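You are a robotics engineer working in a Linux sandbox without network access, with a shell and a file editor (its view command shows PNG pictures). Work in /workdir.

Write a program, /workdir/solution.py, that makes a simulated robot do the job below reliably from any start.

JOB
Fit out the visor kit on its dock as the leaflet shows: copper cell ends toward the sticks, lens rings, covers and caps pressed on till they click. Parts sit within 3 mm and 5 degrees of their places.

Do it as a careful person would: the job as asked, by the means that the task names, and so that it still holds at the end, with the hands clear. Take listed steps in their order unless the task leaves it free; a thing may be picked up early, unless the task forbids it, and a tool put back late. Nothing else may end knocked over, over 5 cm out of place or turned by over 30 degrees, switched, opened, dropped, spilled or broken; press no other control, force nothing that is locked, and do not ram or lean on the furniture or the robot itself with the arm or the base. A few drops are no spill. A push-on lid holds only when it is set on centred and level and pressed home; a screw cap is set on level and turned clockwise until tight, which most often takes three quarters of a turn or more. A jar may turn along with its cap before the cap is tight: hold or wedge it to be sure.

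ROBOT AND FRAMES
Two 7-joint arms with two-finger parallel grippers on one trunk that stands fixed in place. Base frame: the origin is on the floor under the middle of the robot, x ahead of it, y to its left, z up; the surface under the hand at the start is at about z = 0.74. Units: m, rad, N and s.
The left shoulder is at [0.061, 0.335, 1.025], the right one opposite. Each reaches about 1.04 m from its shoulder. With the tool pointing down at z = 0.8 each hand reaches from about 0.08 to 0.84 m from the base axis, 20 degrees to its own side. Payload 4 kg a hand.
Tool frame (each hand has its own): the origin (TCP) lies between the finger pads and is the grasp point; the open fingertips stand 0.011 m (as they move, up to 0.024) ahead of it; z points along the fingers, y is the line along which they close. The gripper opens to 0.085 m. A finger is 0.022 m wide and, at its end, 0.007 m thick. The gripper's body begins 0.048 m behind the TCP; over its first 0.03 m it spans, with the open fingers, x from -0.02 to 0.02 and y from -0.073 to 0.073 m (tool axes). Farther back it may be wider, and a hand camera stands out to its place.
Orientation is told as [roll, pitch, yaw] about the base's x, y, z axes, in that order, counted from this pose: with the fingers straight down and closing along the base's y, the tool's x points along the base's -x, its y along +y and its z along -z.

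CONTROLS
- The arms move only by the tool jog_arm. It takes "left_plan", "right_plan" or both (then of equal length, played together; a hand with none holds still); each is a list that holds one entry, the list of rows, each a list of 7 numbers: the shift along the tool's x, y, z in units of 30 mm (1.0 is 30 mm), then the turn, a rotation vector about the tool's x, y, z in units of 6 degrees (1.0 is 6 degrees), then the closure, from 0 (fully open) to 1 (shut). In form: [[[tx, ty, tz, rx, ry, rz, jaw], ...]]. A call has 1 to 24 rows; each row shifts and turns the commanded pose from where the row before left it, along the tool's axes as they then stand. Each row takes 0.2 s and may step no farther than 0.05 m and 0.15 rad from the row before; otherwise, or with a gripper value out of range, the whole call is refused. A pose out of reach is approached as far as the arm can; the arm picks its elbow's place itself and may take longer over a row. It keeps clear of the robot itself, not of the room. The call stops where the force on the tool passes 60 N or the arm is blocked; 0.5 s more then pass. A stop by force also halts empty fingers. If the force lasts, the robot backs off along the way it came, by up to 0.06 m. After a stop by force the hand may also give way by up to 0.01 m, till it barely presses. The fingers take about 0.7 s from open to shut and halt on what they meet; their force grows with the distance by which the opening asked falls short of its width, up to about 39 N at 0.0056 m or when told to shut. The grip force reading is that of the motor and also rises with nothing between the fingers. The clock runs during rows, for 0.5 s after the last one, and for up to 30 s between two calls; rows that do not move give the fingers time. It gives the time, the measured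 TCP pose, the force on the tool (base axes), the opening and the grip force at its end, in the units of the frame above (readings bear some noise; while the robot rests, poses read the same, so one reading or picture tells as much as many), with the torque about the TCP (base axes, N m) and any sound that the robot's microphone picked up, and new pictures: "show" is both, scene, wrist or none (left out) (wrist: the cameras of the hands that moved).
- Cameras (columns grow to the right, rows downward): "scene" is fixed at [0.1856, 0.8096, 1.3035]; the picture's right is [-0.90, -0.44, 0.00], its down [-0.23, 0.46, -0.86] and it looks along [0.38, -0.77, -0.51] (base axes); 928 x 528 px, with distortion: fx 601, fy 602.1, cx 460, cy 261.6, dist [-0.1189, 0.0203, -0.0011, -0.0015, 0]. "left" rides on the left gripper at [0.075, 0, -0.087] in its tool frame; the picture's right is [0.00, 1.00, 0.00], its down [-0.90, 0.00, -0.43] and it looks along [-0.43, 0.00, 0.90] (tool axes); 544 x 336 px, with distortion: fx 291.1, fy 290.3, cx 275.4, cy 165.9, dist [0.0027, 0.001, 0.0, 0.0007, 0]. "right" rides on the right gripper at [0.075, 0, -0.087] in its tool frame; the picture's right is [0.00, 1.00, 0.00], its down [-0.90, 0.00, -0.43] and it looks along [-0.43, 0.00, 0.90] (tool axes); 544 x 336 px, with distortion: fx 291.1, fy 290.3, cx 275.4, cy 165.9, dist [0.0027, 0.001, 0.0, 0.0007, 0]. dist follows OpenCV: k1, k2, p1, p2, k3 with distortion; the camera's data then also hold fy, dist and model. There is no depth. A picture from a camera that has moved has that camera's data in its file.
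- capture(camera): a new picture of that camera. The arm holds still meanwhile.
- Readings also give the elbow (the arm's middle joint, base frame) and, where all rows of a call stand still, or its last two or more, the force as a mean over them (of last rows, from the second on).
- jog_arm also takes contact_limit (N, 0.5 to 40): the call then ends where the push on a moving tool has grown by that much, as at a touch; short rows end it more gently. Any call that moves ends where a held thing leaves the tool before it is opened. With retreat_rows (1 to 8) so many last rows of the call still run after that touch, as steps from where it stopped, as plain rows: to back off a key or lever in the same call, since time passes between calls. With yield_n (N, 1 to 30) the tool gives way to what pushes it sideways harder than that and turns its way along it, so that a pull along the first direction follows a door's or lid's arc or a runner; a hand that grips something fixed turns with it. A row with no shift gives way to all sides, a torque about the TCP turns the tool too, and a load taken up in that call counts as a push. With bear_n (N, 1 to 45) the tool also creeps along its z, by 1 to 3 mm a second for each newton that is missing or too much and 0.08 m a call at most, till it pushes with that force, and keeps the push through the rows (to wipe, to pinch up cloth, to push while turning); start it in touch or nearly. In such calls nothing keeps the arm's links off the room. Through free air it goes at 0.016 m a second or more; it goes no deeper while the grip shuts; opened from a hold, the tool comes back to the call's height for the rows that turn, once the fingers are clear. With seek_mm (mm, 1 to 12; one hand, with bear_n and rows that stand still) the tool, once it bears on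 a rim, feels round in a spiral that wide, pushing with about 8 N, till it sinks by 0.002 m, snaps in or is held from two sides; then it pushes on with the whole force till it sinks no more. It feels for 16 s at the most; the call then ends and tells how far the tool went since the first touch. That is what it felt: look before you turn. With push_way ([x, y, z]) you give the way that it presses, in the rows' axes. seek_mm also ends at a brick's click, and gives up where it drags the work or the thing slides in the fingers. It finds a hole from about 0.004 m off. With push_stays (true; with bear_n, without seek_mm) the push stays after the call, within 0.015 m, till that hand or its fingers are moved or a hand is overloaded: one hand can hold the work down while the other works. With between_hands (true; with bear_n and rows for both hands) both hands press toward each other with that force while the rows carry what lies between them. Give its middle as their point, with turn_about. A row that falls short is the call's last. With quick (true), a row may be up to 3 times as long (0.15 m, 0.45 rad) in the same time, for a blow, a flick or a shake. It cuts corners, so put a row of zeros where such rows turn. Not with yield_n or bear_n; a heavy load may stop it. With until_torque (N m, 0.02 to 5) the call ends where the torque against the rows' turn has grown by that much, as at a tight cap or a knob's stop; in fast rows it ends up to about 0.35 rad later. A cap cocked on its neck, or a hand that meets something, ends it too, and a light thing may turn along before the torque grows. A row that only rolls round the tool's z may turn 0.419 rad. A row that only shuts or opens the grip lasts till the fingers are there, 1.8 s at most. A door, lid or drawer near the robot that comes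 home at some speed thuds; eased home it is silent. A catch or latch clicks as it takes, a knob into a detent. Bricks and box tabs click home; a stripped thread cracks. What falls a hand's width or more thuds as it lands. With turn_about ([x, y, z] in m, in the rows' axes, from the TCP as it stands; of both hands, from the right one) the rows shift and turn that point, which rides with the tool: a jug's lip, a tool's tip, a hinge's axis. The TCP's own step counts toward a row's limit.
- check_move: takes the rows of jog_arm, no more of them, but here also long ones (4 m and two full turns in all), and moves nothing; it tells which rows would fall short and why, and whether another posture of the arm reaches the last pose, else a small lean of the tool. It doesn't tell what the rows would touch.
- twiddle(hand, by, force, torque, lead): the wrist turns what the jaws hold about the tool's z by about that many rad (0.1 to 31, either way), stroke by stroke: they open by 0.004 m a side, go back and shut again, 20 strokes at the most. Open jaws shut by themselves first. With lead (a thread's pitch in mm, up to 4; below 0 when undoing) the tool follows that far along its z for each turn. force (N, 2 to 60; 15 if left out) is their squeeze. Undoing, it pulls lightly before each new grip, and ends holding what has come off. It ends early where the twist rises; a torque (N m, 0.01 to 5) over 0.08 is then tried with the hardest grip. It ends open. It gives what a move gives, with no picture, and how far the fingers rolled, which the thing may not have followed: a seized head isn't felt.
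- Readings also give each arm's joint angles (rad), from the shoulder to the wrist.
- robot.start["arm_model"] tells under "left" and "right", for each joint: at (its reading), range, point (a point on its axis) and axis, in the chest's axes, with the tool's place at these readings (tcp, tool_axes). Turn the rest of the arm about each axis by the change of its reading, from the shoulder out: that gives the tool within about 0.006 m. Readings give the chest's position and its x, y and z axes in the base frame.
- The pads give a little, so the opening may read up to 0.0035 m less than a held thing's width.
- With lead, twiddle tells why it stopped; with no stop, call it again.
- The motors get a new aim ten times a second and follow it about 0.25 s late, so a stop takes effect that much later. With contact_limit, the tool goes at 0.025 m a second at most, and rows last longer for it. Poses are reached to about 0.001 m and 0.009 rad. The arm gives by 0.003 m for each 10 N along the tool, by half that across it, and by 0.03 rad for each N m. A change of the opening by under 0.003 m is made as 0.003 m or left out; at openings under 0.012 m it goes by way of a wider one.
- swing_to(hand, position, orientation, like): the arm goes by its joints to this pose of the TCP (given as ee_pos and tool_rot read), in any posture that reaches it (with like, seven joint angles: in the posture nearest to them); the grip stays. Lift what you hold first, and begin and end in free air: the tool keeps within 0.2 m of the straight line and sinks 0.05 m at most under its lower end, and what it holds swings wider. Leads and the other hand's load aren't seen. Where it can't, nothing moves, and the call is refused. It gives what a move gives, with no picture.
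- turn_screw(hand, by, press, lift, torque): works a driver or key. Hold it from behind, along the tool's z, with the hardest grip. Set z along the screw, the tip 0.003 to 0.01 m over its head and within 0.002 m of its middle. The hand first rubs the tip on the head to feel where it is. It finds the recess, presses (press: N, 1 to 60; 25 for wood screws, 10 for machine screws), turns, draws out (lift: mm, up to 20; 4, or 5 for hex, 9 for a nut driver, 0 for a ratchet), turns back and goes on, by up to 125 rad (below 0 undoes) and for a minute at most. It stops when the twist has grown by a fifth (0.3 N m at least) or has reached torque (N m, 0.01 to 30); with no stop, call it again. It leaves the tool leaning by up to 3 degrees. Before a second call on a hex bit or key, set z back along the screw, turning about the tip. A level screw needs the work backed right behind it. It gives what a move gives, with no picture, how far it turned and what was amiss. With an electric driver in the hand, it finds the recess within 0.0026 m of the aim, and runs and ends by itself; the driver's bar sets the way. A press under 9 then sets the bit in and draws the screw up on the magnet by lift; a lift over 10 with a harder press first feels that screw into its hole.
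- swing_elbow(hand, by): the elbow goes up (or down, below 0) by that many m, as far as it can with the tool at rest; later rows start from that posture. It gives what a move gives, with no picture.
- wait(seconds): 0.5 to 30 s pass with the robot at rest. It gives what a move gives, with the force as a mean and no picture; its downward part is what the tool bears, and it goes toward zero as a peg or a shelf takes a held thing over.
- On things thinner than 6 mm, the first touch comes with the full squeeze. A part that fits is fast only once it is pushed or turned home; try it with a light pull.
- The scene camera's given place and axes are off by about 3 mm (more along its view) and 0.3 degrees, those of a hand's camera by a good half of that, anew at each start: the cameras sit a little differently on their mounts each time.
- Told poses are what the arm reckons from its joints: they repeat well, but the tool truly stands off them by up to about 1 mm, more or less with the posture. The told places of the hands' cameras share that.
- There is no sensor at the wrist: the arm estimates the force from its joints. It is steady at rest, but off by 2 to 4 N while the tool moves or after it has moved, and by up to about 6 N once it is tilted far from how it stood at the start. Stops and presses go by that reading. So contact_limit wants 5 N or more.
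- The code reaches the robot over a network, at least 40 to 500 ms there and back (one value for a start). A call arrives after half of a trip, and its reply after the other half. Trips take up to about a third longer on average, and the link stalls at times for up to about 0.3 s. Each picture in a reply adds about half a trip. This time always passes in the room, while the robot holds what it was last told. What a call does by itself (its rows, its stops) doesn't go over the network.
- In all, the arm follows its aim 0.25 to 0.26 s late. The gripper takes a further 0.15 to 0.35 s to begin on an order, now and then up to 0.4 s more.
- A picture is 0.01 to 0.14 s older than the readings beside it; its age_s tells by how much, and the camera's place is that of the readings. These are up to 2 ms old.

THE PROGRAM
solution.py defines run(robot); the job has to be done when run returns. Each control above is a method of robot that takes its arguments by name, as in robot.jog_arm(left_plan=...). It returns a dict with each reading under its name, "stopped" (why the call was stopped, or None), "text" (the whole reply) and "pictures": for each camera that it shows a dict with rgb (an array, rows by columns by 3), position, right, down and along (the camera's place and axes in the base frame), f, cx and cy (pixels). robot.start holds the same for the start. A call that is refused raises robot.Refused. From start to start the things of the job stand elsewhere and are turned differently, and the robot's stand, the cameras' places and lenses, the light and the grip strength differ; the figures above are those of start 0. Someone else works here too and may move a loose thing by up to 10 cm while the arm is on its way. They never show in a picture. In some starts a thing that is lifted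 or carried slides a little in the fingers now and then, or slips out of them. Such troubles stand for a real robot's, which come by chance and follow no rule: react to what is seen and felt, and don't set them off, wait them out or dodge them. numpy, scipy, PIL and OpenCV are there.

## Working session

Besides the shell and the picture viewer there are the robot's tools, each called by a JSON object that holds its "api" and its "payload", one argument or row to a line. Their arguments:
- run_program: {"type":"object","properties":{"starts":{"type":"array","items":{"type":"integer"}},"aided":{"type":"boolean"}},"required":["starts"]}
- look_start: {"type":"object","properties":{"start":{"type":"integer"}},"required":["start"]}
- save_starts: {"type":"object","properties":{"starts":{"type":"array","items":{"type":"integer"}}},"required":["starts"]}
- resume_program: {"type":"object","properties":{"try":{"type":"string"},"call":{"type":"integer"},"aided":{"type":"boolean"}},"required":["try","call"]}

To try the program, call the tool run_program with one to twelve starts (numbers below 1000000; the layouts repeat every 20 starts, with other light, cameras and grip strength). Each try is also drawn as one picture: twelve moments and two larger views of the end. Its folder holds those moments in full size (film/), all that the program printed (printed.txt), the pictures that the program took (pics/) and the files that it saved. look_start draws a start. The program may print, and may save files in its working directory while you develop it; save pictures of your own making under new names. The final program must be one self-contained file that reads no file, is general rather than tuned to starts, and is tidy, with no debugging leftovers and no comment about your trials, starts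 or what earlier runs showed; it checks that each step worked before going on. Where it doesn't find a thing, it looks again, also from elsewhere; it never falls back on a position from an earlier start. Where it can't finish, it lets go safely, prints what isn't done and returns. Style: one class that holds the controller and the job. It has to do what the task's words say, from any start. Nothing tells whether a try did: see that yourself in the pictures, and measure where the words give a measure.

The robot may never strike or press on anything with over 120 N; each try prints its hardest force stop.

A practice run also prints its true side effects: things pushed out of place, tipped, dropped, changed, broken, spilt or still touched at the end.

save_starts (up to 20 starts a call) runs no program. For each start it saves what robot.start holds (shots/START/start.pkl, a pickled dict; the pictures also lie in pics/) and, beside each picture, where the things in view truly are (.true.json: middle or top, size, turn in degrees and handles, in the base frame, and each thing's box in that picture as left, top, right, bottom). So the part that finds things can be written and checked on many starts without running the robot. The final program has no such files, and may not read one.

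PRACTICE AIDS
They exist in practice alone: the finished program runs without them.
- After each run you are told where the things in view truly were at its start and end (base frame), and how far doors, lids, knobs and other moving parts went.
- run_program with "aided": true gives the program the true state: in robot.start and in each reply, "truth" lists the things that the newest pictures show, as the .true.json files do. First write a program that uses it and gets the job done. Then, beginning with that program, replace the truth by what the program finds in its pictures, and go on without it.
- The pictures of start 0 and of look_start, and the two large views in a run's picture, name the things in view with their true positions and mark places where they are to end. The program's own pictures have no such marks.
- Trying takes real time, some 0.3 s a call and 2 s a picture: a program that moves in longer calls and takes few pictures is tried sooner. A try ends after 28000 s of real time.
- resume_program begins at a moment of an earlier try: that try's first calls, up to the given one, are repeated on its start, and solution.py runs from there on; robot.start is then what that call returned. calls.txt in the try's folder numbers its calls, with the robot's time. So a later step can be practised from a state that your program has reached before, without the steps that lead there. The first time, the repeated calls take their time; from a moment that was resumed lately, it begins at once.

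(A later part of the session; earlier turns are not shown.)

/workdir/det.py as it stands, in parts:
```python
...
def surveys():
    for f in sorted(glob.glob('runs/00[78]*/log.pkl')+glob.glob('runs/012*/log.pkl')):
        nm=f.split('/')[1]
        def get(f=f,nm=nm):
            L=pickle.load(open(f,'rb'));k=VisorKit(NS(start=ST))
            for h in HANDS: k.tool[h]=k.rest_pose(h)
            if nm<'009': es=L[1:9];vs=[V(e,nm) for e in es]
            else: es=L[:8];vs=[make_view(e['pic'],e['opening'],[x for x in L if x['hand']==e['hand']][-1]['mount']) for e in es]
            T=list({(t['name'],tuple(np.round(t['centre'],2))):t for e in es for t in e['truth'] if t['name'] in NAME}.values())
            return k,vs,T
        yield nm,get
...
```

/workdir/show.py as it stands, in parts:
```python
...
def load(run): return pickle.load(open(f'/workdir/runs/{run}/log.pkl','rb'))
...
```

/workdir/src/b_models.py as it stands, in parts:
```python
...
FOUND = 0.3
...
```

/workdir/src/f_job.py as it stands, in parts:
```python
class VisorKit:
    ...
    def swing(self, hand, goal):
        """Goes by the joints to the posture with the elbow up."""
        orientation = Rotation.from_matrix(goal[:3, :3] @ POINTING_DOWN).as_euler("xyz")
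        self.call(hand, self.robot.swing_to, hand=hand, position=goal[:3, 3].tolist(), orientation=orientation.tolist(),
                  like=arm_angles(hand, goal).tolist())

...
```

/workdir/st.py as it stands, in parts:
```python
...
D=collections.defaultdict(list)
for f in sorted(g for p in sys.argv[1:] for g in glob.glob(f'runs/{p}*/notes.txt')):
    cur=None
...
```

{"api": "run_program", "payload": {
  "starts": [25,28,30,36,38,32,34,23],
  "aided": true
}}

```text
start 25: the program ran to its end; ended at 876 s after 517 calls; force stops 0; side effects: none; picture: runs/017_start25/film.png
truly, at the start (base frame, m): charging dock middle [0.563, 0.068, 0.761], turned -91.0 degrees; trial visor middle [0.724, 0.171, 0.777], turned -91.0 degrees; face pad middle [0.722, -0.044, 0.762], turned -91.0 degrees; power pack middle [0.649, -0.338, 0.755], turned -41.0 degrees; control wand middle [0.532, 0.342, 0.764], turned 174.0 degrees; battery cell middle [0.583, 0.487, 0.747], turned -74.0 degrees; control wand middle [0.554, -0.154, 0.764], turned -87.0 degrees; battery cell middle [0.6, -0.23, 0.756], turned -73.0 degrees; blue lens ring middle [0.674, -0.183, 0.756], turned -91.0 degrees; cell cover middle [0.78, 0.342, 0.755], turned -76.0 degrees; stick cap middle [0.64, 0.347, 0.756], turned 175.0 degrees; red lens ring middle [0.682, 0.431, 0.756], turned -81.0 degrees; cell cover middle [0.766, -0.251, 0.755], turned -148.0 degrees; stick cap middle [0.591, -0.313, 0.749], turned 0.0 degrees; visor kit board middle [0.631, 0.067, 0.75], turned -91.0 degrees
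truly, at the end (base frame, m): charging dock middle [0.564, 0.067, 0.761], turned -91.0 degrees; trial visor middle [0.586, 0.068, 0.791], turned -91.0 degrees; face pad middle [0.586, 0.068, 0.822], turned -91.0 degrees; power pack middle [0.512, 0.068, 0.787], turned -90.0 degrees; control wand middle [0.565, 0.197, 0.778], turned -91.0 degrees; control wand middle [0.563, -0.063, 0.778], turned -91.0 degrees; blue lens ring middle [0.589, 0.1, 0.819], turned -149.0 degrees; cell cover middle [0.537, 0.197, 0.789], turned -91.0 degrees; stick cap middle [0.607, 0.196, 0.793], turned 116.0 degrees; red lens ring middle [0.588, 0.036, 0.819], turned 147.0 degrees; cell cover middle [0.535, -0.062, 0.789], turned -91.0 degrees; stick cap middle [0.605, -0.063, 0.793], turned 114.0 degrees
The kit is fitted out.
real 1267 cpu 96

start 28: the program ran to its end; ended at 849 s after 569 calls; force stops 0; side effects: none; picture: runs/017_start28/film.png
truly, at the start (base frame, m): charging dock middle [0.561, -0.017, 0.761], turned -89.0 degrees; trial visor middle [0.72, 0.09, 0.777], turned -89.0 degrees; face pad middle [0.722, -0.125, 0.762], turned -89.0 degrees; power pack middle [0.789, -0.426, 0.75], turned -153.0 degrees; control wand middle [0.509, 0.201, 0.764], turned -88.0 degrees; battery cell middle [0.514, 0.336, 0.756], turned -116.0 degrees; control wand middle [0.6, -0.242, 0.764], turned -90.0 degrees; battery cell middle [0.636, -0.296, 0.756], turned -82.0 degrees; blue lens ring middle [0.709, -0.317, 0.756], turned -11.0 degrees; cell cover middle [0.729, 0.344, 0.755], turned -144.0 degrees; stick cap middle [0.623, 0.227, 0.756], turned 104.0 degrees; red lens ring middle [0.727, 0.246, 0.756], turned -64.0 degrees; cell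 cover middle [0.542, -0.292, 0.755], turned -88.0 degrees; stick cap middle [0.608, -0.34, 0.756], turned 6.0 degrees; visor kit board middle [0.629, -0.016, 0.75], turned -89.0 degrees
truly, at the end (base frame, m): charging dock middle [0.562, -0.017, 0.761], turned -89.0 degrees; trial visor middle [0.584, -0.017, 0.791], turned -90.0 degrees; face pad middle [0.584, -0.018, 0.822], turned -90.0 degrees; power pack middle [0.509, -0.017, 0.787], turned -90.0 degrees; control wand middle [0.56, 0.112, 0.778], turned -89.0 degrees; control wand middle [0.563, -0.148, 0.778], turned -89.0 degrees; blue lens ring middle [0.586, 0.015, 0.819], turned -74.0 degrees; cell cover middle [0.532, 0.112, 0.789], turned -90.0 degrees; stick cap middle [0.602, 0.113, 0.793], turned 152.0 degrees; red lens ring middle [0.586, -0.049, 0.819], turned -98.0 degrees; cell cover middle [0.535, -0.148, 0.789], turned -89.0 degrees
Trying again: the fingers missed the visor.
Trying again: the fingers missed the cap.
Trying again: the pack slipped out of the fingers.
The kit is fitted out.
real 1187 cpu 78

start 30: the program ran to its end; ended at 1008 s after 618 calls; force stops 0; side effects: none; picture: runs/017_start30/film.png
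truly, at the start (base frame, m): charging dock middle [0.572, 0.022, 0.761], turned -90.0 degrees; trial visor middle [0.72, 0.118, 0.777], turned -88.0 degrees; face pad middle [0.732, -0.088, 0.762], turned -90.0 degrees; power pack middle [0.715, -0.288, 0.773], turned -20.0 degrees; control wand middle [0.565, 0.244, 0.764], turned -94.0 degrees; battery cell middle [0.558, 0.425, 0.747], turned -34.0 degrees; control wand middle [0.565, -0.2, 0.764], turned -86.0 degrees; battery cell middle [0.708, -0.226, 0.756], turned 56.0 degrees; blue lens ring middle [0.539, -0.334, 0.756], turned -2.0 degrees; cell cover middle [0.508, 0.396, 0.751], turned 121.0 degrees; stick cap middle [0.765, 0.259, 0.756], turned 175.0 degrees; red lens ring middle [0.754, 0.32, 0.756], turned 42.0 degrees; cell cover middle [0.629, -0.358, 0.752], turned 80.0 degrees; stick cap middle [0.801, -0.298, 0.749], turned -94.0 degrees; visor kit board middle [0.64, 0.022, 0.75], turned -90.0 degrees
truly, at the end (base frame, m): charging dock middle [0.582, 0.022, 0.761], turned -91.0 degrees; trial visor middle [0.604, 0.022, 0.791], turned -91.0 degrees; face pad middle [0.604, 0.023, 0.822], turned -91.0 degrees; power pack middle [0.53, 0.024, 0.787], turned -91.0 degrees; control wand middle [0.586, 0.151, 0.778], turned -91.0 degrees; control wand middle [0.579, -0.109, 0.778], turned -91.0 degrees; blue lens ring middle [0.607, 0.054, 0.819], turned -67.0 degrees; cell cover middle [0.558, 0.152, 0.789], turned 88.0 degrees; stick cap middle [0.628, 0.15, 0.793], turned 79.0 degrees; red lens ring middle [0.605, -0.01, 0.819], turned 72.0 degrees; cell cover middle [0.551, -0.108, 0.789], turned 89.0 degrees
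Trying again: the fingers missed the cover.
Trying again: the fingers missed the cap.
Trying again: the pack sits too far askew in the fingers.
The kit is fitted out.
real 1339 cpu 155

start 36: the program ran to its end; ended at 853 s after 514 calls; force stops 0; side effects: none; picture: runs/017_start36/film.png
truly, at the start (base frame, m): charging dock middle [0.572, -0.078, 0.761], turned -90.0 degrees; trial visor middle [0.732, 0.027, 0.777], turned -90.0 degrees; face pad middle [0.732, -0.188, 0.762], turned -90.0 degrees; power pack middle [0.653, -0.465, 0.77], turned 49.0 degrees; control wand middle [0.484, 0.258, 0.764], turned -101.0 degrees; battery cell middle [0.582, 0.261, 0.756], turned 26.0 degrees; control wand middle [0.565, -0.3, 0.764], turned -86.0 degrees; battery cell middle [0.579, -0.387, 0.756], turned -81.0 degrees; blue lens ring middle [0.795, -0.382, 0.754], turned -18.0 degrees; cell cover middle [0.741, 0.178, 0.755], turned -74.0 degrees; stick cap middle [0.595, 0.16, 0.756], turned 153.0 degrees; red lens ring middle [0.751, 0.274, 0.756], turned 143.0 degrees; cell cover middle [0.502, -0.375, 0.755], turned 44.0 degrees; stick cap middle [0.584, -0.475, 0.747], turned -15.0 degrees; visor kit board middle [0.64, -0.078, 0.75], turned -90.0 degrees
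truly, at the end (base frame, m): charging dock middle [0.573, -0.078, 0.761], turned -90.0 degrees; trial visor middle [0.596, -0.078, 0.791], turned -90.0 degrees; face pad middle [0.596, -0.078, 0.822], turned -90.0 degrees; power pack middle [0.521, -0.078, 0.787], turned 90.0 degrees; control wand middle [0.574, 0.051, 0.778], turned -90.0 degrees; control wand middle [0.573, -0.209, 0.778], turned -90.0 degrees; blue lens ring middle [0.598, -0.046, 0.819], turned 58.0 degrees; cell cover middle [0.546, 0.051, 0.789], turned -91.0 degrees; stick cap middle [0.616, 0.051, 0.793], turned -162.0 degrees; red lens ring middle [0.598, -0.11, 0.819], turned 106.0 degrees; cell cover middle [0.545, -0.209, 0.789], turned 90.0 degrees
Trying again: the blue ring slipped out of the fingers.
Trying again: the pad slipped out of the fingers.
The kit is fitted out.
real 1195 cpu 96

start 38: the program ran to its end; ended at 698 s after 453 calls; force stops 0; side effects: none; picture: runs/017_start38/film.png
truly, at the start (base frame, m): charging dock middle [0.572, 0.122, 0.761], turned -90.0 degrees; trial visor middle [0.732, 0.227, 0.777], turned -90.0 degrees; face pad middle [0.732, 0.012, 0.762], turned -90.0 degrees; power pack middle [0.612, -0.247, 0.773], turned 21.0 degrees; control wand middle [0.539, 0.373, 0.764], turned -118.0 degrees; battery cell middle [0.648, 0.48, 0.756], turned 57.0 degrees; control wand middle [0.565, -0.1, 0.764], turned -86.0 degrees; battery cell middle [0.682, -0.178, 0.756], turned 34.0 degrees; blue lens ring middle [0.782, -0.16, 0.756], turned 143.0 degrees; cell cover middle [0.552, 0.501, 0.753], turned -119.0 degrees; stick cap middle [0.735, 0.349, 0.756], turned -119.0 degrees; red lens ring middle [0.775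, 0.437, 0.756], turned 104.0 degrees; cell cover middle [0.482, -0.218, 0.752], turned 7.0 degrees; stick cap middle [0.75, -0.26, 0.749], turned -180.0 degrees; visor kit board middle [0.64, 0.122, 0.75], turned -90.0 degrees
truly, at the end (base frame, m): charging dock middle [0.573, 0.122, 0.761], turned -90.0 degrees; trial visor middle [0.595, 0.122, 0.791], turned -90.0 degrees; face pad middle [0.595, 0.123, 0.822], turned -90.0 degrees; power pack middle [0.52, 0.121, 0.787], turned 90.0 degrees; control wand middle [0.572, 0.251, 0.778], turned -90.0 degrees; control wand middle [0.573, -0.008, 0.778], turned -89.0 degrees; blue lens ring middle [0.597, 0.154, 0.819], turned -134.0 degrees; cell cover middle [0.544, 0.251, 0.789], turned -91.0 degrees; stick cap middle [0.614, 0.251, 0.793], turned -57.0 degrees; red lens ring middle [0.598, 0.09, 0.819], turned -30.0 degrees; cell cover middle [0.545, -0.008, 0.789], turned -89.0 degrees; visor kit board middle [0.641, 0.122, 0.75], turned -90.0 degrees
The kit is fitted out.
real 1039 cpu 69

start 32: the program ran to its end; ended at 1110 s after 654 calls; force stops 0; side effects: none; picture: runs/017_start32/film.png
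truly, at the start (base frame, m): charging dock middle [0.487, -0.055, 0.759], turned 175.0 degrees; trial visor middle [0.687, 0.128, 0.777], turned -11.0 degrees; face pad middle [0.732, -0.088, 0.762], turned -90.0 degrees; power pack middle [0.785, -0.268, 0.773], turned -55.0 degrees; control wand middle [0.511, 0.153, 0.764], turned -137.0 degrees; battery cell middle [0.614, 0.37, 0.756], turned 83.0 degrees; control wand middle [0.565, -0.2, 0.764], turned -86.0 degrees; battery cell middle [0.62, -0.303, 0.761], turned 90.0 degrees; blue lens ring middle [0.688, -0.253, 0.756], turned -178.0 degrees; cell cover middle [0.482, 0.332, 0.752], turned 0.0 degrees; stick cap middle [0.717, 0.253, 0.756], turned 81.0 degrees; red lens ring middle [0.796, 0.314, 0.754], turned 100.0 degrees; cell cover middle [0.498, -0.349, 0.753], turned -4.0 degrees; stick cap middle [0.752, -0.343, 0.756], turned 117.0 degrees; visor kit board middle [0.64, 0.022, 0.75], turned -90.0 degrees
truly, at the end (base frame, m): charging dock middle [0.487, -0.057, 0.759], turned 177.0 degrees; trial visor middle [0.484, -0.079, 0.789], turned 177.0 degrees; face pad middle [0.482, -0.079, 0.82], turned 177.0 degrees; power pack middle [0.489, -0.004, 0.785], turned -3.0 degrees; control wand middle [0.615, -0.065, 0.782], turned 177.0 degrees; control wand middle [0.356, -0.05, 0.771], turned 177.0 degrees; blue lens ring middle [0.514, -0.082, 0.818], turned 102.0 degrees; cell cover middle [0.616, -0.037, 0.793], turned -3.0 degrees; stick cap middle [0.353, -0.092, 0.785], turned 44.0 degrees; red lens ring middle [0.45, -0.079, 0.815], turned -25.0 degrees; cell cover middle [0.357, -0.022, 0.781], turned -3.0 degrees; stick cap middle [0.612, -0.107, 0.796], turned 64.0 degrees
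Trying again: the cell does not go into its place.
Trying again: the fingers missed the cell.
Trying again: the fingers missed the cell.
Trying again: the fingers missed the cell.
Trying again: the right hand was stopped on its way: stopped in row 11 (right hand): the arm was blocked (upper arm on something outside); the commanded pose is now the measured one.
Trying again: the right hand was stopped on its way: stopped in row 11 (right hand): the arm was blocked (upper arm on something outside); the commanded pose is now the measured one.
Trying again: the right hand was stopped on its way: stopped in row 12 (right hand): the arm was blocked (upper arm on something outside); the commanded pose is now the measured one.
The kit is fitted out.
real 1456 cpu 92

start 34: the program ran to its end; ended at 1503 s after 746 calls; force stops 0; side effects: none; picture: runs/017_start34/film.png
truly, at the start (base frame, m): charging dock middle [0.502, 0.069, 0.76], turned -128.0 degrees; trial visor middle [0.732, 0.127, 0.777], turned -90.0 degrees; face pad middle [0.732, -0.088, 0.762], turned -90.0 degrees; power pack middle [0.693, -0.3, 0.773], turned -145.0 degrees; control wand middle [0.581, 0.309, 0.764], turned -106.0 degrees; battery cell middle [0.588, 0.38, 0.756], turned 100.0 degrees; control wand middle [0.565, -0.2, 0.764], turned -86.0 degrees; battery cell middle [0.786, -0.296, 0.756], turned -178.0 degrees; blue lens ring middle [0.685, -0.228, 0.756], turned -90.0 degrees; cell cover middle [0.675, 0.398, 0.753], turned 107.0 degrees; stick cap middle [0.499, 0.388, 0.756], turned -103.0 degrees; red lens ring middle [0.763, 0.294, 0.756], turned -83.0 degrees; cell cover middle [0.548, -0.337, 0.755], turned -115.0 degrees; stick cap middle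 [0.539, -0.252, 0.756], turned 130.0 degrees; visor kit board middle [0.64, 0.022, 0.75], turned -90.0 degrees; visor kit leaflet middle [0.919, 0.058, 0.873], turned -89.0 degrees
truly, at the end (base frame, m): charging dock middle [0.503, 0.069, 0.76], turned -128.0 degrees; trial visor middle [0.518, 0.055, 0.791], turned -128.0 degrees; face pad middle [0.516, 0.056, 0.821], turned -128.0 degrees; power pack middle [0.693, -0.3, 0.773], turned -145.0 degrees; control wand middle [0.582, 0.173, 0.785], turned 56.0 degrees; control wand middle [0.423, -0.033, 0.773], turned -128.0 degrees; blue lens ring middle [0.538, 0.079, 0.819], turned -21.0 degrees; cell cover middle [0.565, 0.197, 0.779], turned -123.0 degrees; stick cap middle [0.5, 0.388, 0.756], turned -103.0 degrees; red lens ring middle [0.499, 0.029, 0.817], turned -177.0 degrees; cell cover middle [0.4, -0.016, 0.783], turned -128.0 degrees; stick cap middle [0.539, -0.252, 0.756], turned 130.0 degrees
Trying again: the fingers missed the red ring.
Trying again: the cover does not sit right.
Trying again: no grip on the cover.
Trying again: the wand is not where it was.
Trying again: no grip on the cover.
Trying again: no grip on the cover.
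Trying again: the wand is not where it was.
Trying again: the wand is not where it was.
Trying again: the wand is not where it was.
Trying again: the wand is not where it was.
Trying again: the wand is not where it was.
Trying again: the wand is not where it was.
Trying again: the wand is not where it was.
Trying again: the cover does not sit right.
Trying again: the wand is not where it was.
Trying again: the cover slipped out of the fingers.
Not done: cover, cap, cap, pack.
real 1777 cpu 234

start 23: the program ran to its end; ended at 953 s after 536 calls; force stops 0; side effects: none; picture: runs/017_start23/film.png
truly, at the start (base frame, m): charging dock middle [0.572, -0.028, 0.761], turned -90.0 degrees; trial visor middle [0.732, 0.077, 0.777], turned -90.0 degrees; face pad middle [0.743, -0.148, 0.762], turned 100.0 degrees; power pack middle [0.612, -0.32, 0.773], turned -16.0 degrees; control wand middle [0.565, 0.194, 0.764], turned -94.0 degrees; battery cell middle [0.759, 0.257, 0.756], turned -74.0 degrees; control wand middle [0.495, -0.318, 0.764], turned 93.0 degrees; battery cell middle [0.643, -0.395, 0.756], turned 136.0 degrees; blue lens ring middle [0.747, -0.385, 0.756], turned 74.0 degrees; cell cover middle [0.508, 0.262, 0.755], turned 102.0 degrees; stick cap middle [0.608, 0.351, 0.747], turned -158.0 degrees; red lens ring middle [0.769, 0.344, 0.755], turned 55.0 degrees; cell cover middle [0.496, -0.406, 0.751], turned -86.0 degrees; stick cap middle [0.703, -0.272, 0.756], turned -70.0 degrees; visor kit board middle [0.64, -0.028, 0.75], turned -90.0 degrees; visor kit leaflet middle [0.915, -0.028, 0.873], turned -90.0 degrees
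truly, at the end (base frame, m): charging dock middle [0.569, -0.031, 0.761], turned -91.0 degrees; trial visor middle [0.592, -0.031, 0.791], turned -91.0 degrees; face pad middle [0.592, -0.032, 0.822], turned -91.0 degrees; power pack middle [0.517, -0.03, 0.787], turned -91.0 degrees; control wand middle [0.572, 0.099, 0.778], turned -91.0 degrees; control wand middle [0.567, -0.162, 0.778], turned -91.0 degrees; blue lens ring middle [0.595, 0.0, 0.819], turned 13.0 degrees; cell cover middle [0.544, 0.1, 0.789], turned 89.0 degrees; stick cap middle [0.614, 0.099, 0.793], turned -147.0 degrees; red lens ring middle [0.594, -0.064, 0.819], turned 12.0 degrees; cell cover middle [0.539, -0.161, 0.789], turned -92.0 degrees
Trying again: the wand is not where it was.
Trying again: the cap sits too far askew in the fingers.
The kit is fitted out.
real 1360 cpu 65
```

```bash
cd /workdir; tail -c 300 runs/017_start34/printed.txt; grep -c ELBOW runs/017*/notes.txt | tr '\n' ' '; echo; n=$(grep -n "plan cover" runs/017_start34/notes.txt | head -1 | cut -d: -f1); tail -n +$n runs/017_start34/notes.txt | grep -v "refine\|cand\|peak\|FOUND [^wc]\|FOUND ca" | cut -c1-125 | head -42
```

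```text
is not where it was.
Trying again: the wand is not where it was.
Trying again: the wand is not where it was.
Trying again: the cover does not sit right.
Trying again: the wand is not where it was.
Trying again: the cover slipped out of the fingers.
Not done: cover, cap, cap, pack.
real 1777 cpu 234
runs/017_start23/notes.txt:26 runs/017_start25/notes.txt:33 runs/017_start28/notes.txt:39 runs/017_start30/notes.txt:53 runs/017_start32/notes.txt:130 runs/017_start34/notes.txt:143 runs/017_start36/notes.txt:90 runs/017_start38/notes.txt:44 
605 plan cover right 0.94 0.014 True 0.0214 2.56
611 ELBOW right [0.126, 0.552, 0.353, 1.752, -0.239, 0.878, -0.105]
613 ELBOW right [0.215, 0.639, 0.333, 1.707, -0.265, 0.841, -0.209]
613 relocated cover 0.58 [ 0.16 -0.6  -0.2 ] [ 0. -0.  1.]
622 gripped 0.0276 [0.1, -0.3, 0.0] [-0.54 -0.19 -0.09]
627 ELBOW right [1.124, 0.476, 0.475, 1.929, -0.251, 0.782, -1.185]
629 ELBOW right [1.1, 0.618, 0.442, 1.794, -0.298, 0.773, -1.196]
629 hold [-0.04  0.03  0.16] [-0.02 -0.4   0.12] 0.73 or [-0.07  0.03  0.23] [-0.07 -0.5   0.13] 0.73
629 hold [ 0.26  0.3  -0.54] [ 0.08  0.49 -0.27] 0.66 or [-0.4  -0.08  0.83] [-0.34 -0.93  0.1 ] 0.65
629 host wand [-0.27 -0.05 -0.35] [0.1  0.24 0.08] 0.63
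631 ELBOW right [1.079, 0.658, 0.415, 1.808, -0.319, 0.726, -1.169]
631 hold [ 0.31  0.36 -0.64] [0.12 0.56 0.23] 0.65 or [ 0.74  0.33 -1.42] [0.25 1.23 0.11] 0.68
631 host wand [-0.04  0.06 -0.04] [0.01 0.12 0.05] 0.59
636     touch [-0.05  0.43  1.39] [-1.3, -0.8, 7.7] 0.0276  {}
638     press1 [0.15 0.53 1.19] [-2.4, -1.5, 12.3] 0.0276  {}
641     press22 [0.25 0.63 0.89] [-4.5, -3.0, 21.1] 0.0276  {}
644     press32 [-0.15  0.33 -0.61] [-5.9, -5.4, 31.2] 0.0276  {'heard': 'snap'}
648     eased [0.05 0.53 0.09] [1.9, -1.1, 2.0] 0.0276  {}
654 ELBOW right [1.08, 0.578, 0.431, 1.759, -0.283, 0.85, -1.183]
656 ELBOW right [1.115, 0.424, 0.463, 1.911, -0.225, 0.84, -1.199]
656 host wand [0.07 1.21 0.5 ] [ 0.23  0.18 -0.09] 0.78
656 seated cover [-0.36  1.31  3.44] 3.14 0.56 True
656 plan cover left 1.45 0.014 True 20.76 12.0
665 relocated cover 0.59 [-0.64 -0.07 -0.04] [ 0.35 -0.09  0.93]
674 gripped 0.0276 [-0.9, 0.1, 1.2] [-0.56 -0.11  1.07]
680 hold [0.74 0.23 0.93] [ 0.05 -0.19 -0.57] 0.78 or [0.51 0.18 1.64] [-0.22 -1.36 -0.45] 0.84
680 hold [-0.42 -0.03  0.35] [-0.06  0.18 -0.17] 0.78 or [ 0.87  0.28 -2.14] [0.   3.37 0.52] 0.73
680 host wand [-0.18 -0.22 -0.21] [0.14 0.03 0.05] 0.74
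682 hold [-0.02  0.04  0.09] [0.06 0.13 0.18] 0.72 or [-0.02  0.02  0.11] [0.2  0.11 0.23] 0.72
682 host wand [-0.02  0.09  0.13] [ 0.12 -0.1  -0.02] 0.69
687     touch [ 0.45 -0.24  0.38] [-0.7, 0.2, 6.1] 0.0276  {}
689     press1 [ 1.75 -0.54 -0.22] [0.3, 0.1, 11.6] 0.0276  {}
692     press22 [ 2.15 -0.64 -0.42] [-1.6, 0.2, 21.8] 0.0276  {}
695     press32 [ 2.45 -0.34 -2.12] [-6.6, 3.4, 31.4] 0.0276  {'heard': 'snap'}
699     eased [ 0.85 -0.04 -1.02] [2.4, -0.6, 2.5] 0.0276  {}
707 host wand [0.07 0.64 0.14] [0.1  0.06 0.09] 0.82
707 seated cover [-1.58  0.99  3.1 ] 12.71 0.55 True
707 TROUBLE the cover does not sit right
727 ELBOW right [0.935, 0.276, 0.344, 1.82, 0.194, 0.74, -0.735]
736 FOUND cover 0.49 [560.29 190.14 793.2 ] [0.19 0.03 0.98]
736 plan cover left 1.51 0.014 True 16.04 11.64
751 ELBOW left [-0.026, 0.534, -0.319, 1.689, -0.131, 0.838, 0.487]
```

```bash
cd /workdir && n=$(grep -n "plan cell" runs/017_start32/notes.txt | head -1 | cut -d: -f1); tail -n +$n runs/017_start32/notes.txt | grep  "plan\|TROUB\|ELBOW\|touch\|seek\|reloc\|gripped\|down\|press1" | cut -c1-105 | head -56
```

```text
344 plan cell left 3.25 0.014 True 20.17 20.56
350 ELBOW left [-0.061, 1.063, -0.312, 0.771, 0.26, 1.689, -0.047]
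352 relocated cell 0.86 [ 0.15 -0.04  0.03] [-0. -1.  0.]
359 gripped 0.0139 [1.1, 0.1, -0.8] [ 0.34  0.66 -0.08]
371     touch [ 0.85 -0.34  7.93] [0.1, 0.0, 1.6] 0.0139 stopped in row 9 (left hand): the force on the t
373     press1 [ 0.45 -1.14  7.73] [-0.8, 0.1, 7.7] 0.0139  {}
385     ftouch [-0.12 -1.09  0.93] [-0.3, 0.8, 5.7] 0.0  {}
388     fpress15 [ 1.38 -1.79 -4.07] [-3.7, 1.9, 14.7] 0.0  {}
405 plan cell right 1.44 0.014 True 10.97 10.69
413 relocated cell 0.48 [-1.62  0.01 -4.04] [-0. -1.  0.]
423 gripped 0.0139 [0.8, -2.5, -0.3] [ 0.08 -0.04 -0.02]
429 ELBOW right [0.473, 0.586, -0.646, 1.854, 0.531, 1.028, 0.086]
430 ELBOW right [0.532, 0.726, -0.595, 1.696, 0.581, 1.054, 0.099]
432 ELBOW right [0.559, 0.778, -0.56, 1.709, 0.609, 1.014, 0.063]
434     touch [-0.28  0.36 14.62] [0.2, -2.2, 3.2] 0.0139 stopped in row 5 (right hand): the force on the
437     press1 [-0.28  0.46 14.32] [-0.8, -3.2, 8.7] 0.0139  {}
454     seek [ 1.22 -0.14 11.82] [-3.0, -3.4, 8.0] 0.0139  {'the right tool went since the first touch': 
460 ELBOW right [0.6, 0.656, -0.625, 1.752, 0.524, 1.094, 0.021]
461 ELBOW right [0.545, 0.745, -0.578, 1.682, 0.576, 1.066, 0.105]
462 ELBOW right [0.571, 0.785, -0.557, 1.696, 0.602, 1.03, 0.082]
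465     touch [ 0.15 -0.15 14.53] [-0.3, -3.0, 1.4] 0.0139 stopped in row 5 (right hand): the force on th
468     press1 [ 0.15 -0.15 14.13] [-1.5, -4.5, 9.1] 0.0139  {}
484     seek [-3.55 -6.45 11.13] [6.1, 4.3, 9.8] 0.0139  {'the right tool went since the first touch': [-
488 TROUBLE the cell does not go into its place
497     down [-0.01  0.31 10.68] [2.0, -0.9, 2.1] 0.0139 stopped in row 12 (right hand): the force on the
512 ELBOW left [-0.276, 0.56, -0.354, 1.4, 0.248, 0.822, -0.124]
515 ELBOW left [-0.497, 0.113, -0.435, 2.037, 0.033, 0.599, 0.052]
521 ELBOW right [0.347, 0.307, -0.422, 1.798, 0.546, 0.827, -1.061]
524 ELBOW right [0.253, 0.686, -0.374, 1.182, 0.513, 1.0, -0.719]
526 ELBOW right [-0.25, 0.579, -0.478, 1.4, 0.391, 0.841, -0.314]
529 ELBOW right [-0.48, 0.131, -0.597, 2.03, 0.187, 0.609, -0.232]
529 plan cell right 1.29 0.014 True 11.32 9.59
533 ELBOW right [-0.229, 0.929, -0.426, 1.037, 0.325, 1.436, -0.162]
535 ELBOW right [-0.148, 0.965, -0.438, 1.075, 0.337, 1.367, -0.269]
535 relocated cell 0.56 [-2.3  -0.31 -4.93] [-0. -1.  0.]
549 gripped 0.0221 [0.9, -2.2, 1.8] [-0.44 -0.03 -1.  ]
550 TROUBLE the fingers missed the cell
558 ELBOW left [0.232, 0.311, -0.532, 1.817, 0.574, 0.829, -1.063]
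561 ELBOW left [0.183, 0.698, -0.489, 1.187, 0.597, 1.026, -0.754]
564 ELBOW left [-0.428, 0.606, -0.627, 1.405, 0.475, 0.853, -0.286]
566 ELBOW left [-0.829, 0.164, -0.824, 2.019, 0.178, 0.616, -0.087]
573 ELBOW right [0.204, 0.34, -0.607, 1.794, 0.627, 0.859, -1.122]
575 ELBOW right [0.161, 0.726, -0.578, 1.169, 0.679, 1.059, -0.815]
578 ELBOW right [-0.353, 0.621, -0.674, 1.4, 0.562, 0.88, -0.429]
580 ELBOW right [-0.677, 0.168, -0.84, 2.021, 0.298, 0.628, -0.347]
580 plan cell right 1.1 0.014 True 10.97 9.6
585 ELBOW right [-0.302, 0.963, -0.616, 1.047, 0.471, 1.457, -0.244]
586 ELBOW right [-0.22, 0.998, -0.623, 1.08, 0.482, 1.395, -0.358]
586 relocated cell 0.72 [-0.02 -0.56 -0.61] [-0.   -1.    0.01]
595 gripped 0.0205 [1.1, 0.2, 0.6] [-0.08  0.59 -0.54]
596 TROUBLE the fingers missed the cell
605 ELBOW left [0.073, 0.356, -0.759, 1.817, 0.695, 0.876, -1.171]
607 ELBOW left [0.099, 0.742, -0.674, 1.182, 0.744, 1.079, -0.836]
610 ELBOW left [-0.513, 0.661, -0.808, 1.386, 0.632, 0.918, -0.382]
613 ELBOW left [-1.037, 0.234, -1.105, 2.014, 0.365, 0.642, -0.26]
620 ELBOW right [0.08, 0.377, -0.785, 1.792, 0.721, 0.904, -1.203]
```

```bash
cd /workdir && cat > tr.py <<'E'
"""tr.py RUNPREFIX [n]: the lines before each TROUBLE, with the truth of the last look and the next one"""
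import sys,glob,pickle,numpy as np,re
W={'visor':'trial visor','pad':'face pad','wand':'control wand','cell':'battery cell','cover':'cell cover','cap':'stick cap','red ring':'red lens ring','blue ring':'blue lens ring','pack':'power pack'}
N=int(sys.argv[2]) if len(sys.argv)>2 else 3
for d in sorted(g for p in sys.argv[1].split(',') for g in glob.glob(f'runs/{p}*')):
    L=[l.rstrip() for l in open(d+'/notes.txt') if not re.match(r'\d+ +(refine|cand|peak|FOUND|ELBOW)',l)];G=None
    for i,l in enumerate(L):
        if 'TROUBLE' not in l: continue
        print('--',d[5:],l[:110])
        for x in L[max(0,i-N):i]: print('    ',re.sub(r' +',' ',x)[:125])
        G=G or pickle.load(open(d+'/log.pkl','rb'));t=int(l.split()[0]);k=[w for w in W if w in l]
        if k and G[0]['truth']:
            e=[e for e in G if e['t']<=t+.6][-1];p=e['pic']['position']
            T=sorted([u for u in e['truth'] if u['name']==W[k[0]]],key=lambda u:np.linalg.norm(np.subtract(u['centre'],p)))[:1]
            if T:
                a=[u for e in G if t+.6<e['t']<t+45 for u in e['truth'] if u['name']==W[k[0]]];a=sorted(a,key=lambda u:np.linalg.norm(np.subtract(u['centre'],T[0]['centre'])))[:1]
                print('     truth',*[(u['centre'],u['yaw'],u['tilt']) for u in T+a])
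E
python3 tr.py 017_start2,017_start30,017_start36 3; grep "host dock" runs/017_start30/notes.txt runs/017_start23/notes.txt | awk '{s=$0; gsub(/[\[\]]/," ",s); split(s,a," "); if(a[4]^2+a[5]^2>4) print}' | cut -c1-110
```

```text
-- 017_start23 695 TROUBLE the wand is not where it was
     695 hold [-0.43 -0.02 -0.04] [ 0. -0.03 0. ] 0.78 or [-0.58 -0.06 0.21] [ 0.03 -1.64 0. ] 0.88
     695 hold [-0.12 -0.01 0.08] [ 0. 0.01 -0. ] 0.75 SLID [-0.73 -0.02 1.1 ] [ 0.01 -2.17 0. ] 0.95
     695 host wand [ 0.25 -0.17 0. ] [0.01 0.06 0.03] 0.24
     truth ([0.566, -0.162, 0.778], -91.0, 0) ([0.566, -0.162, 0.778], -91.0, 0)
-- 017_start23 810 TROUBLE the cap sits too far askew in the fingers
     810 hold [ 2.58 -0. 0. ] [-0.02 0.27 -0.04] 0.49 SLID [ 1.04 -0.06 1.83] [ 0. -20.9 0. ] 0.95
     810 hold [ 0.05 -0.07 -0.05] [ 0.01 -0.1 0.04] 0.97 or [ 0.09 -0.06 -0.07] [ 0.02 -0.73 0.06] 0.97
     810 host wand [-0.88 -0.56 0.55] [-0.01 0.03 0.15] 0.8
     truth ([0.614, 0.102, 0.826], -159.0, 34) ([0.609, 0.351, 0.747], -160.0, 0)
-- 017_start28 75 TROUBLE the fingers missed the visor
     38 plan visor left 1.59 0.014 True 0.19 0.05
     66 relocated visor 0.82 [0.09 0.13 0.88] [ 0. -0. 1.]
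     73 gripped 0.0 [-0.3, -1.5, 12.0] [ 2.63 -0.69 9.89]
     truth ([0.72, 0.09, 0.777], -89.0, 0) ([0.721, 0.074, 0.777], -89.0, 0)
-- 017_start28 594 TROUBLE the fingers missed the cap
     579 plan cap right 0.34 0.014 True 0.0037 1.33
     586 relocated cap 0.99 [0.89 0.04 0.03] [-0. 0. 1.]
     593 gripped 0.0219 [1.6, -4.0, 0.8] [ 0.12 -1.61 -0.11]
     truth ([0.609, -0.341, 0.756], 6.0, 0) ([0.609, -0.341, 0.756], 6.0, 0)
-- 017_start28 749 TROUBLE the pack slipped out of the fingers
     732 plan pack right 2.83 0.014 False 34.0 56.0
     738 relocated pack 0.91 [-1.47 2.02 0.29] [-0. 1. -0.]
     746 gripped 0.0699 [-2.4, -1.8, 1.6] [ 0.08 -0.18 0.45]
     truth ([0.393, 0.063, 0.75], 30.0, 90) ([0.398, 0.07, 0.75], 28.0, 90)
-- 017_start30 502 TROUBLE the fingers missed the cover
     481 plan cover left 1.75 0.014 True 18.45 0.67
     488 relocated cover 0.51 [0.87 1.42 2.58] [-0.35 0.01 0.94]
     499 gripped 0.0 [-4.3, -1.3, 17.2] [-0.31 -1.19 7.68]
     truth ([0.507, 0.396, 0.751], 120.0, 21) ([0.462, 0.466, 0.746], 128.0, 0)
-- 017_start30 644 TROUBLE the fingers missed the cap
     624 plan cap right 0.93 0.014 True 10.0 9.05
     632 relocated cap 0.43 [ 2.19 -0.71 -0. ] [-0. -0. 1.]
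     643 gripped 0.0124 [1.8, 0.9, 3.5] [0.81 0.23 2.23]
     truth ([0.801, -0.298, 0.749], -94.0, 90) ([0.802, -0.3, 0.749], 88.0, 90)
-- 017_start30 858 TROUBLE the pack sits too far askew in the fingers
     857 host dock [-0.27 -0.29 0.29] [-0.07 -0.2 -0.03] 0.66
     858 hold [ 0.14 0.03 -0.17] [-0.08 -0.1 -0.1 ] 0.66 SLID [-0.15 -0. 1.83] [ 0.19 43.48 -0.16] 0.85
     858 host dock [0.03 0.15 0.17] [-0.07 0.03 -0.02] 0.68
     truth ([0.531, 0.023, 0.806], 89.0, 0) ([0.715, -0.295, 0.759], -21.0, 90)
-- 017_start36 129 TROUBLE the blue ring slipped out of the fingers
     106 plan blue ring right 2.29 0.014 True 12.91 29.7
     116 relocated blue ring 0.62 [-0.9 0.02 0.22] [-0.31 0.02 0.95]
     125 gripped 0.0483 [0.9, -0.8, 3.0] [-0.03 -0.15 0.16]
     truth ([0.795, -0.382, 0.754], -18.0, 20) ([0.732, -0.316, 0.756], 40.0, 0)
-- 017_start36 280 TROUBLE the pad slipped out of the fingers
     260 plan pad right 1.48 0.014 True 0.11 0.31
     270 relocated pad 0.72 [-0.31 -0.5 0.21] [-0. 0. 1.]
     277 gripped 0.015 [-0.2, -0.1, 0.5] [ 0.07 0.18 -0.66]
     truth ([0.732, -0.188, 0.762], -90.0, 0) ([0.733, -0.188, 0.762], -90.0, 0)
runs/017_start30/notes.txt:86 host dock [-0.74 -1.95 -0.95] [-0.2  -0.42 -0.09] 0.71
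```

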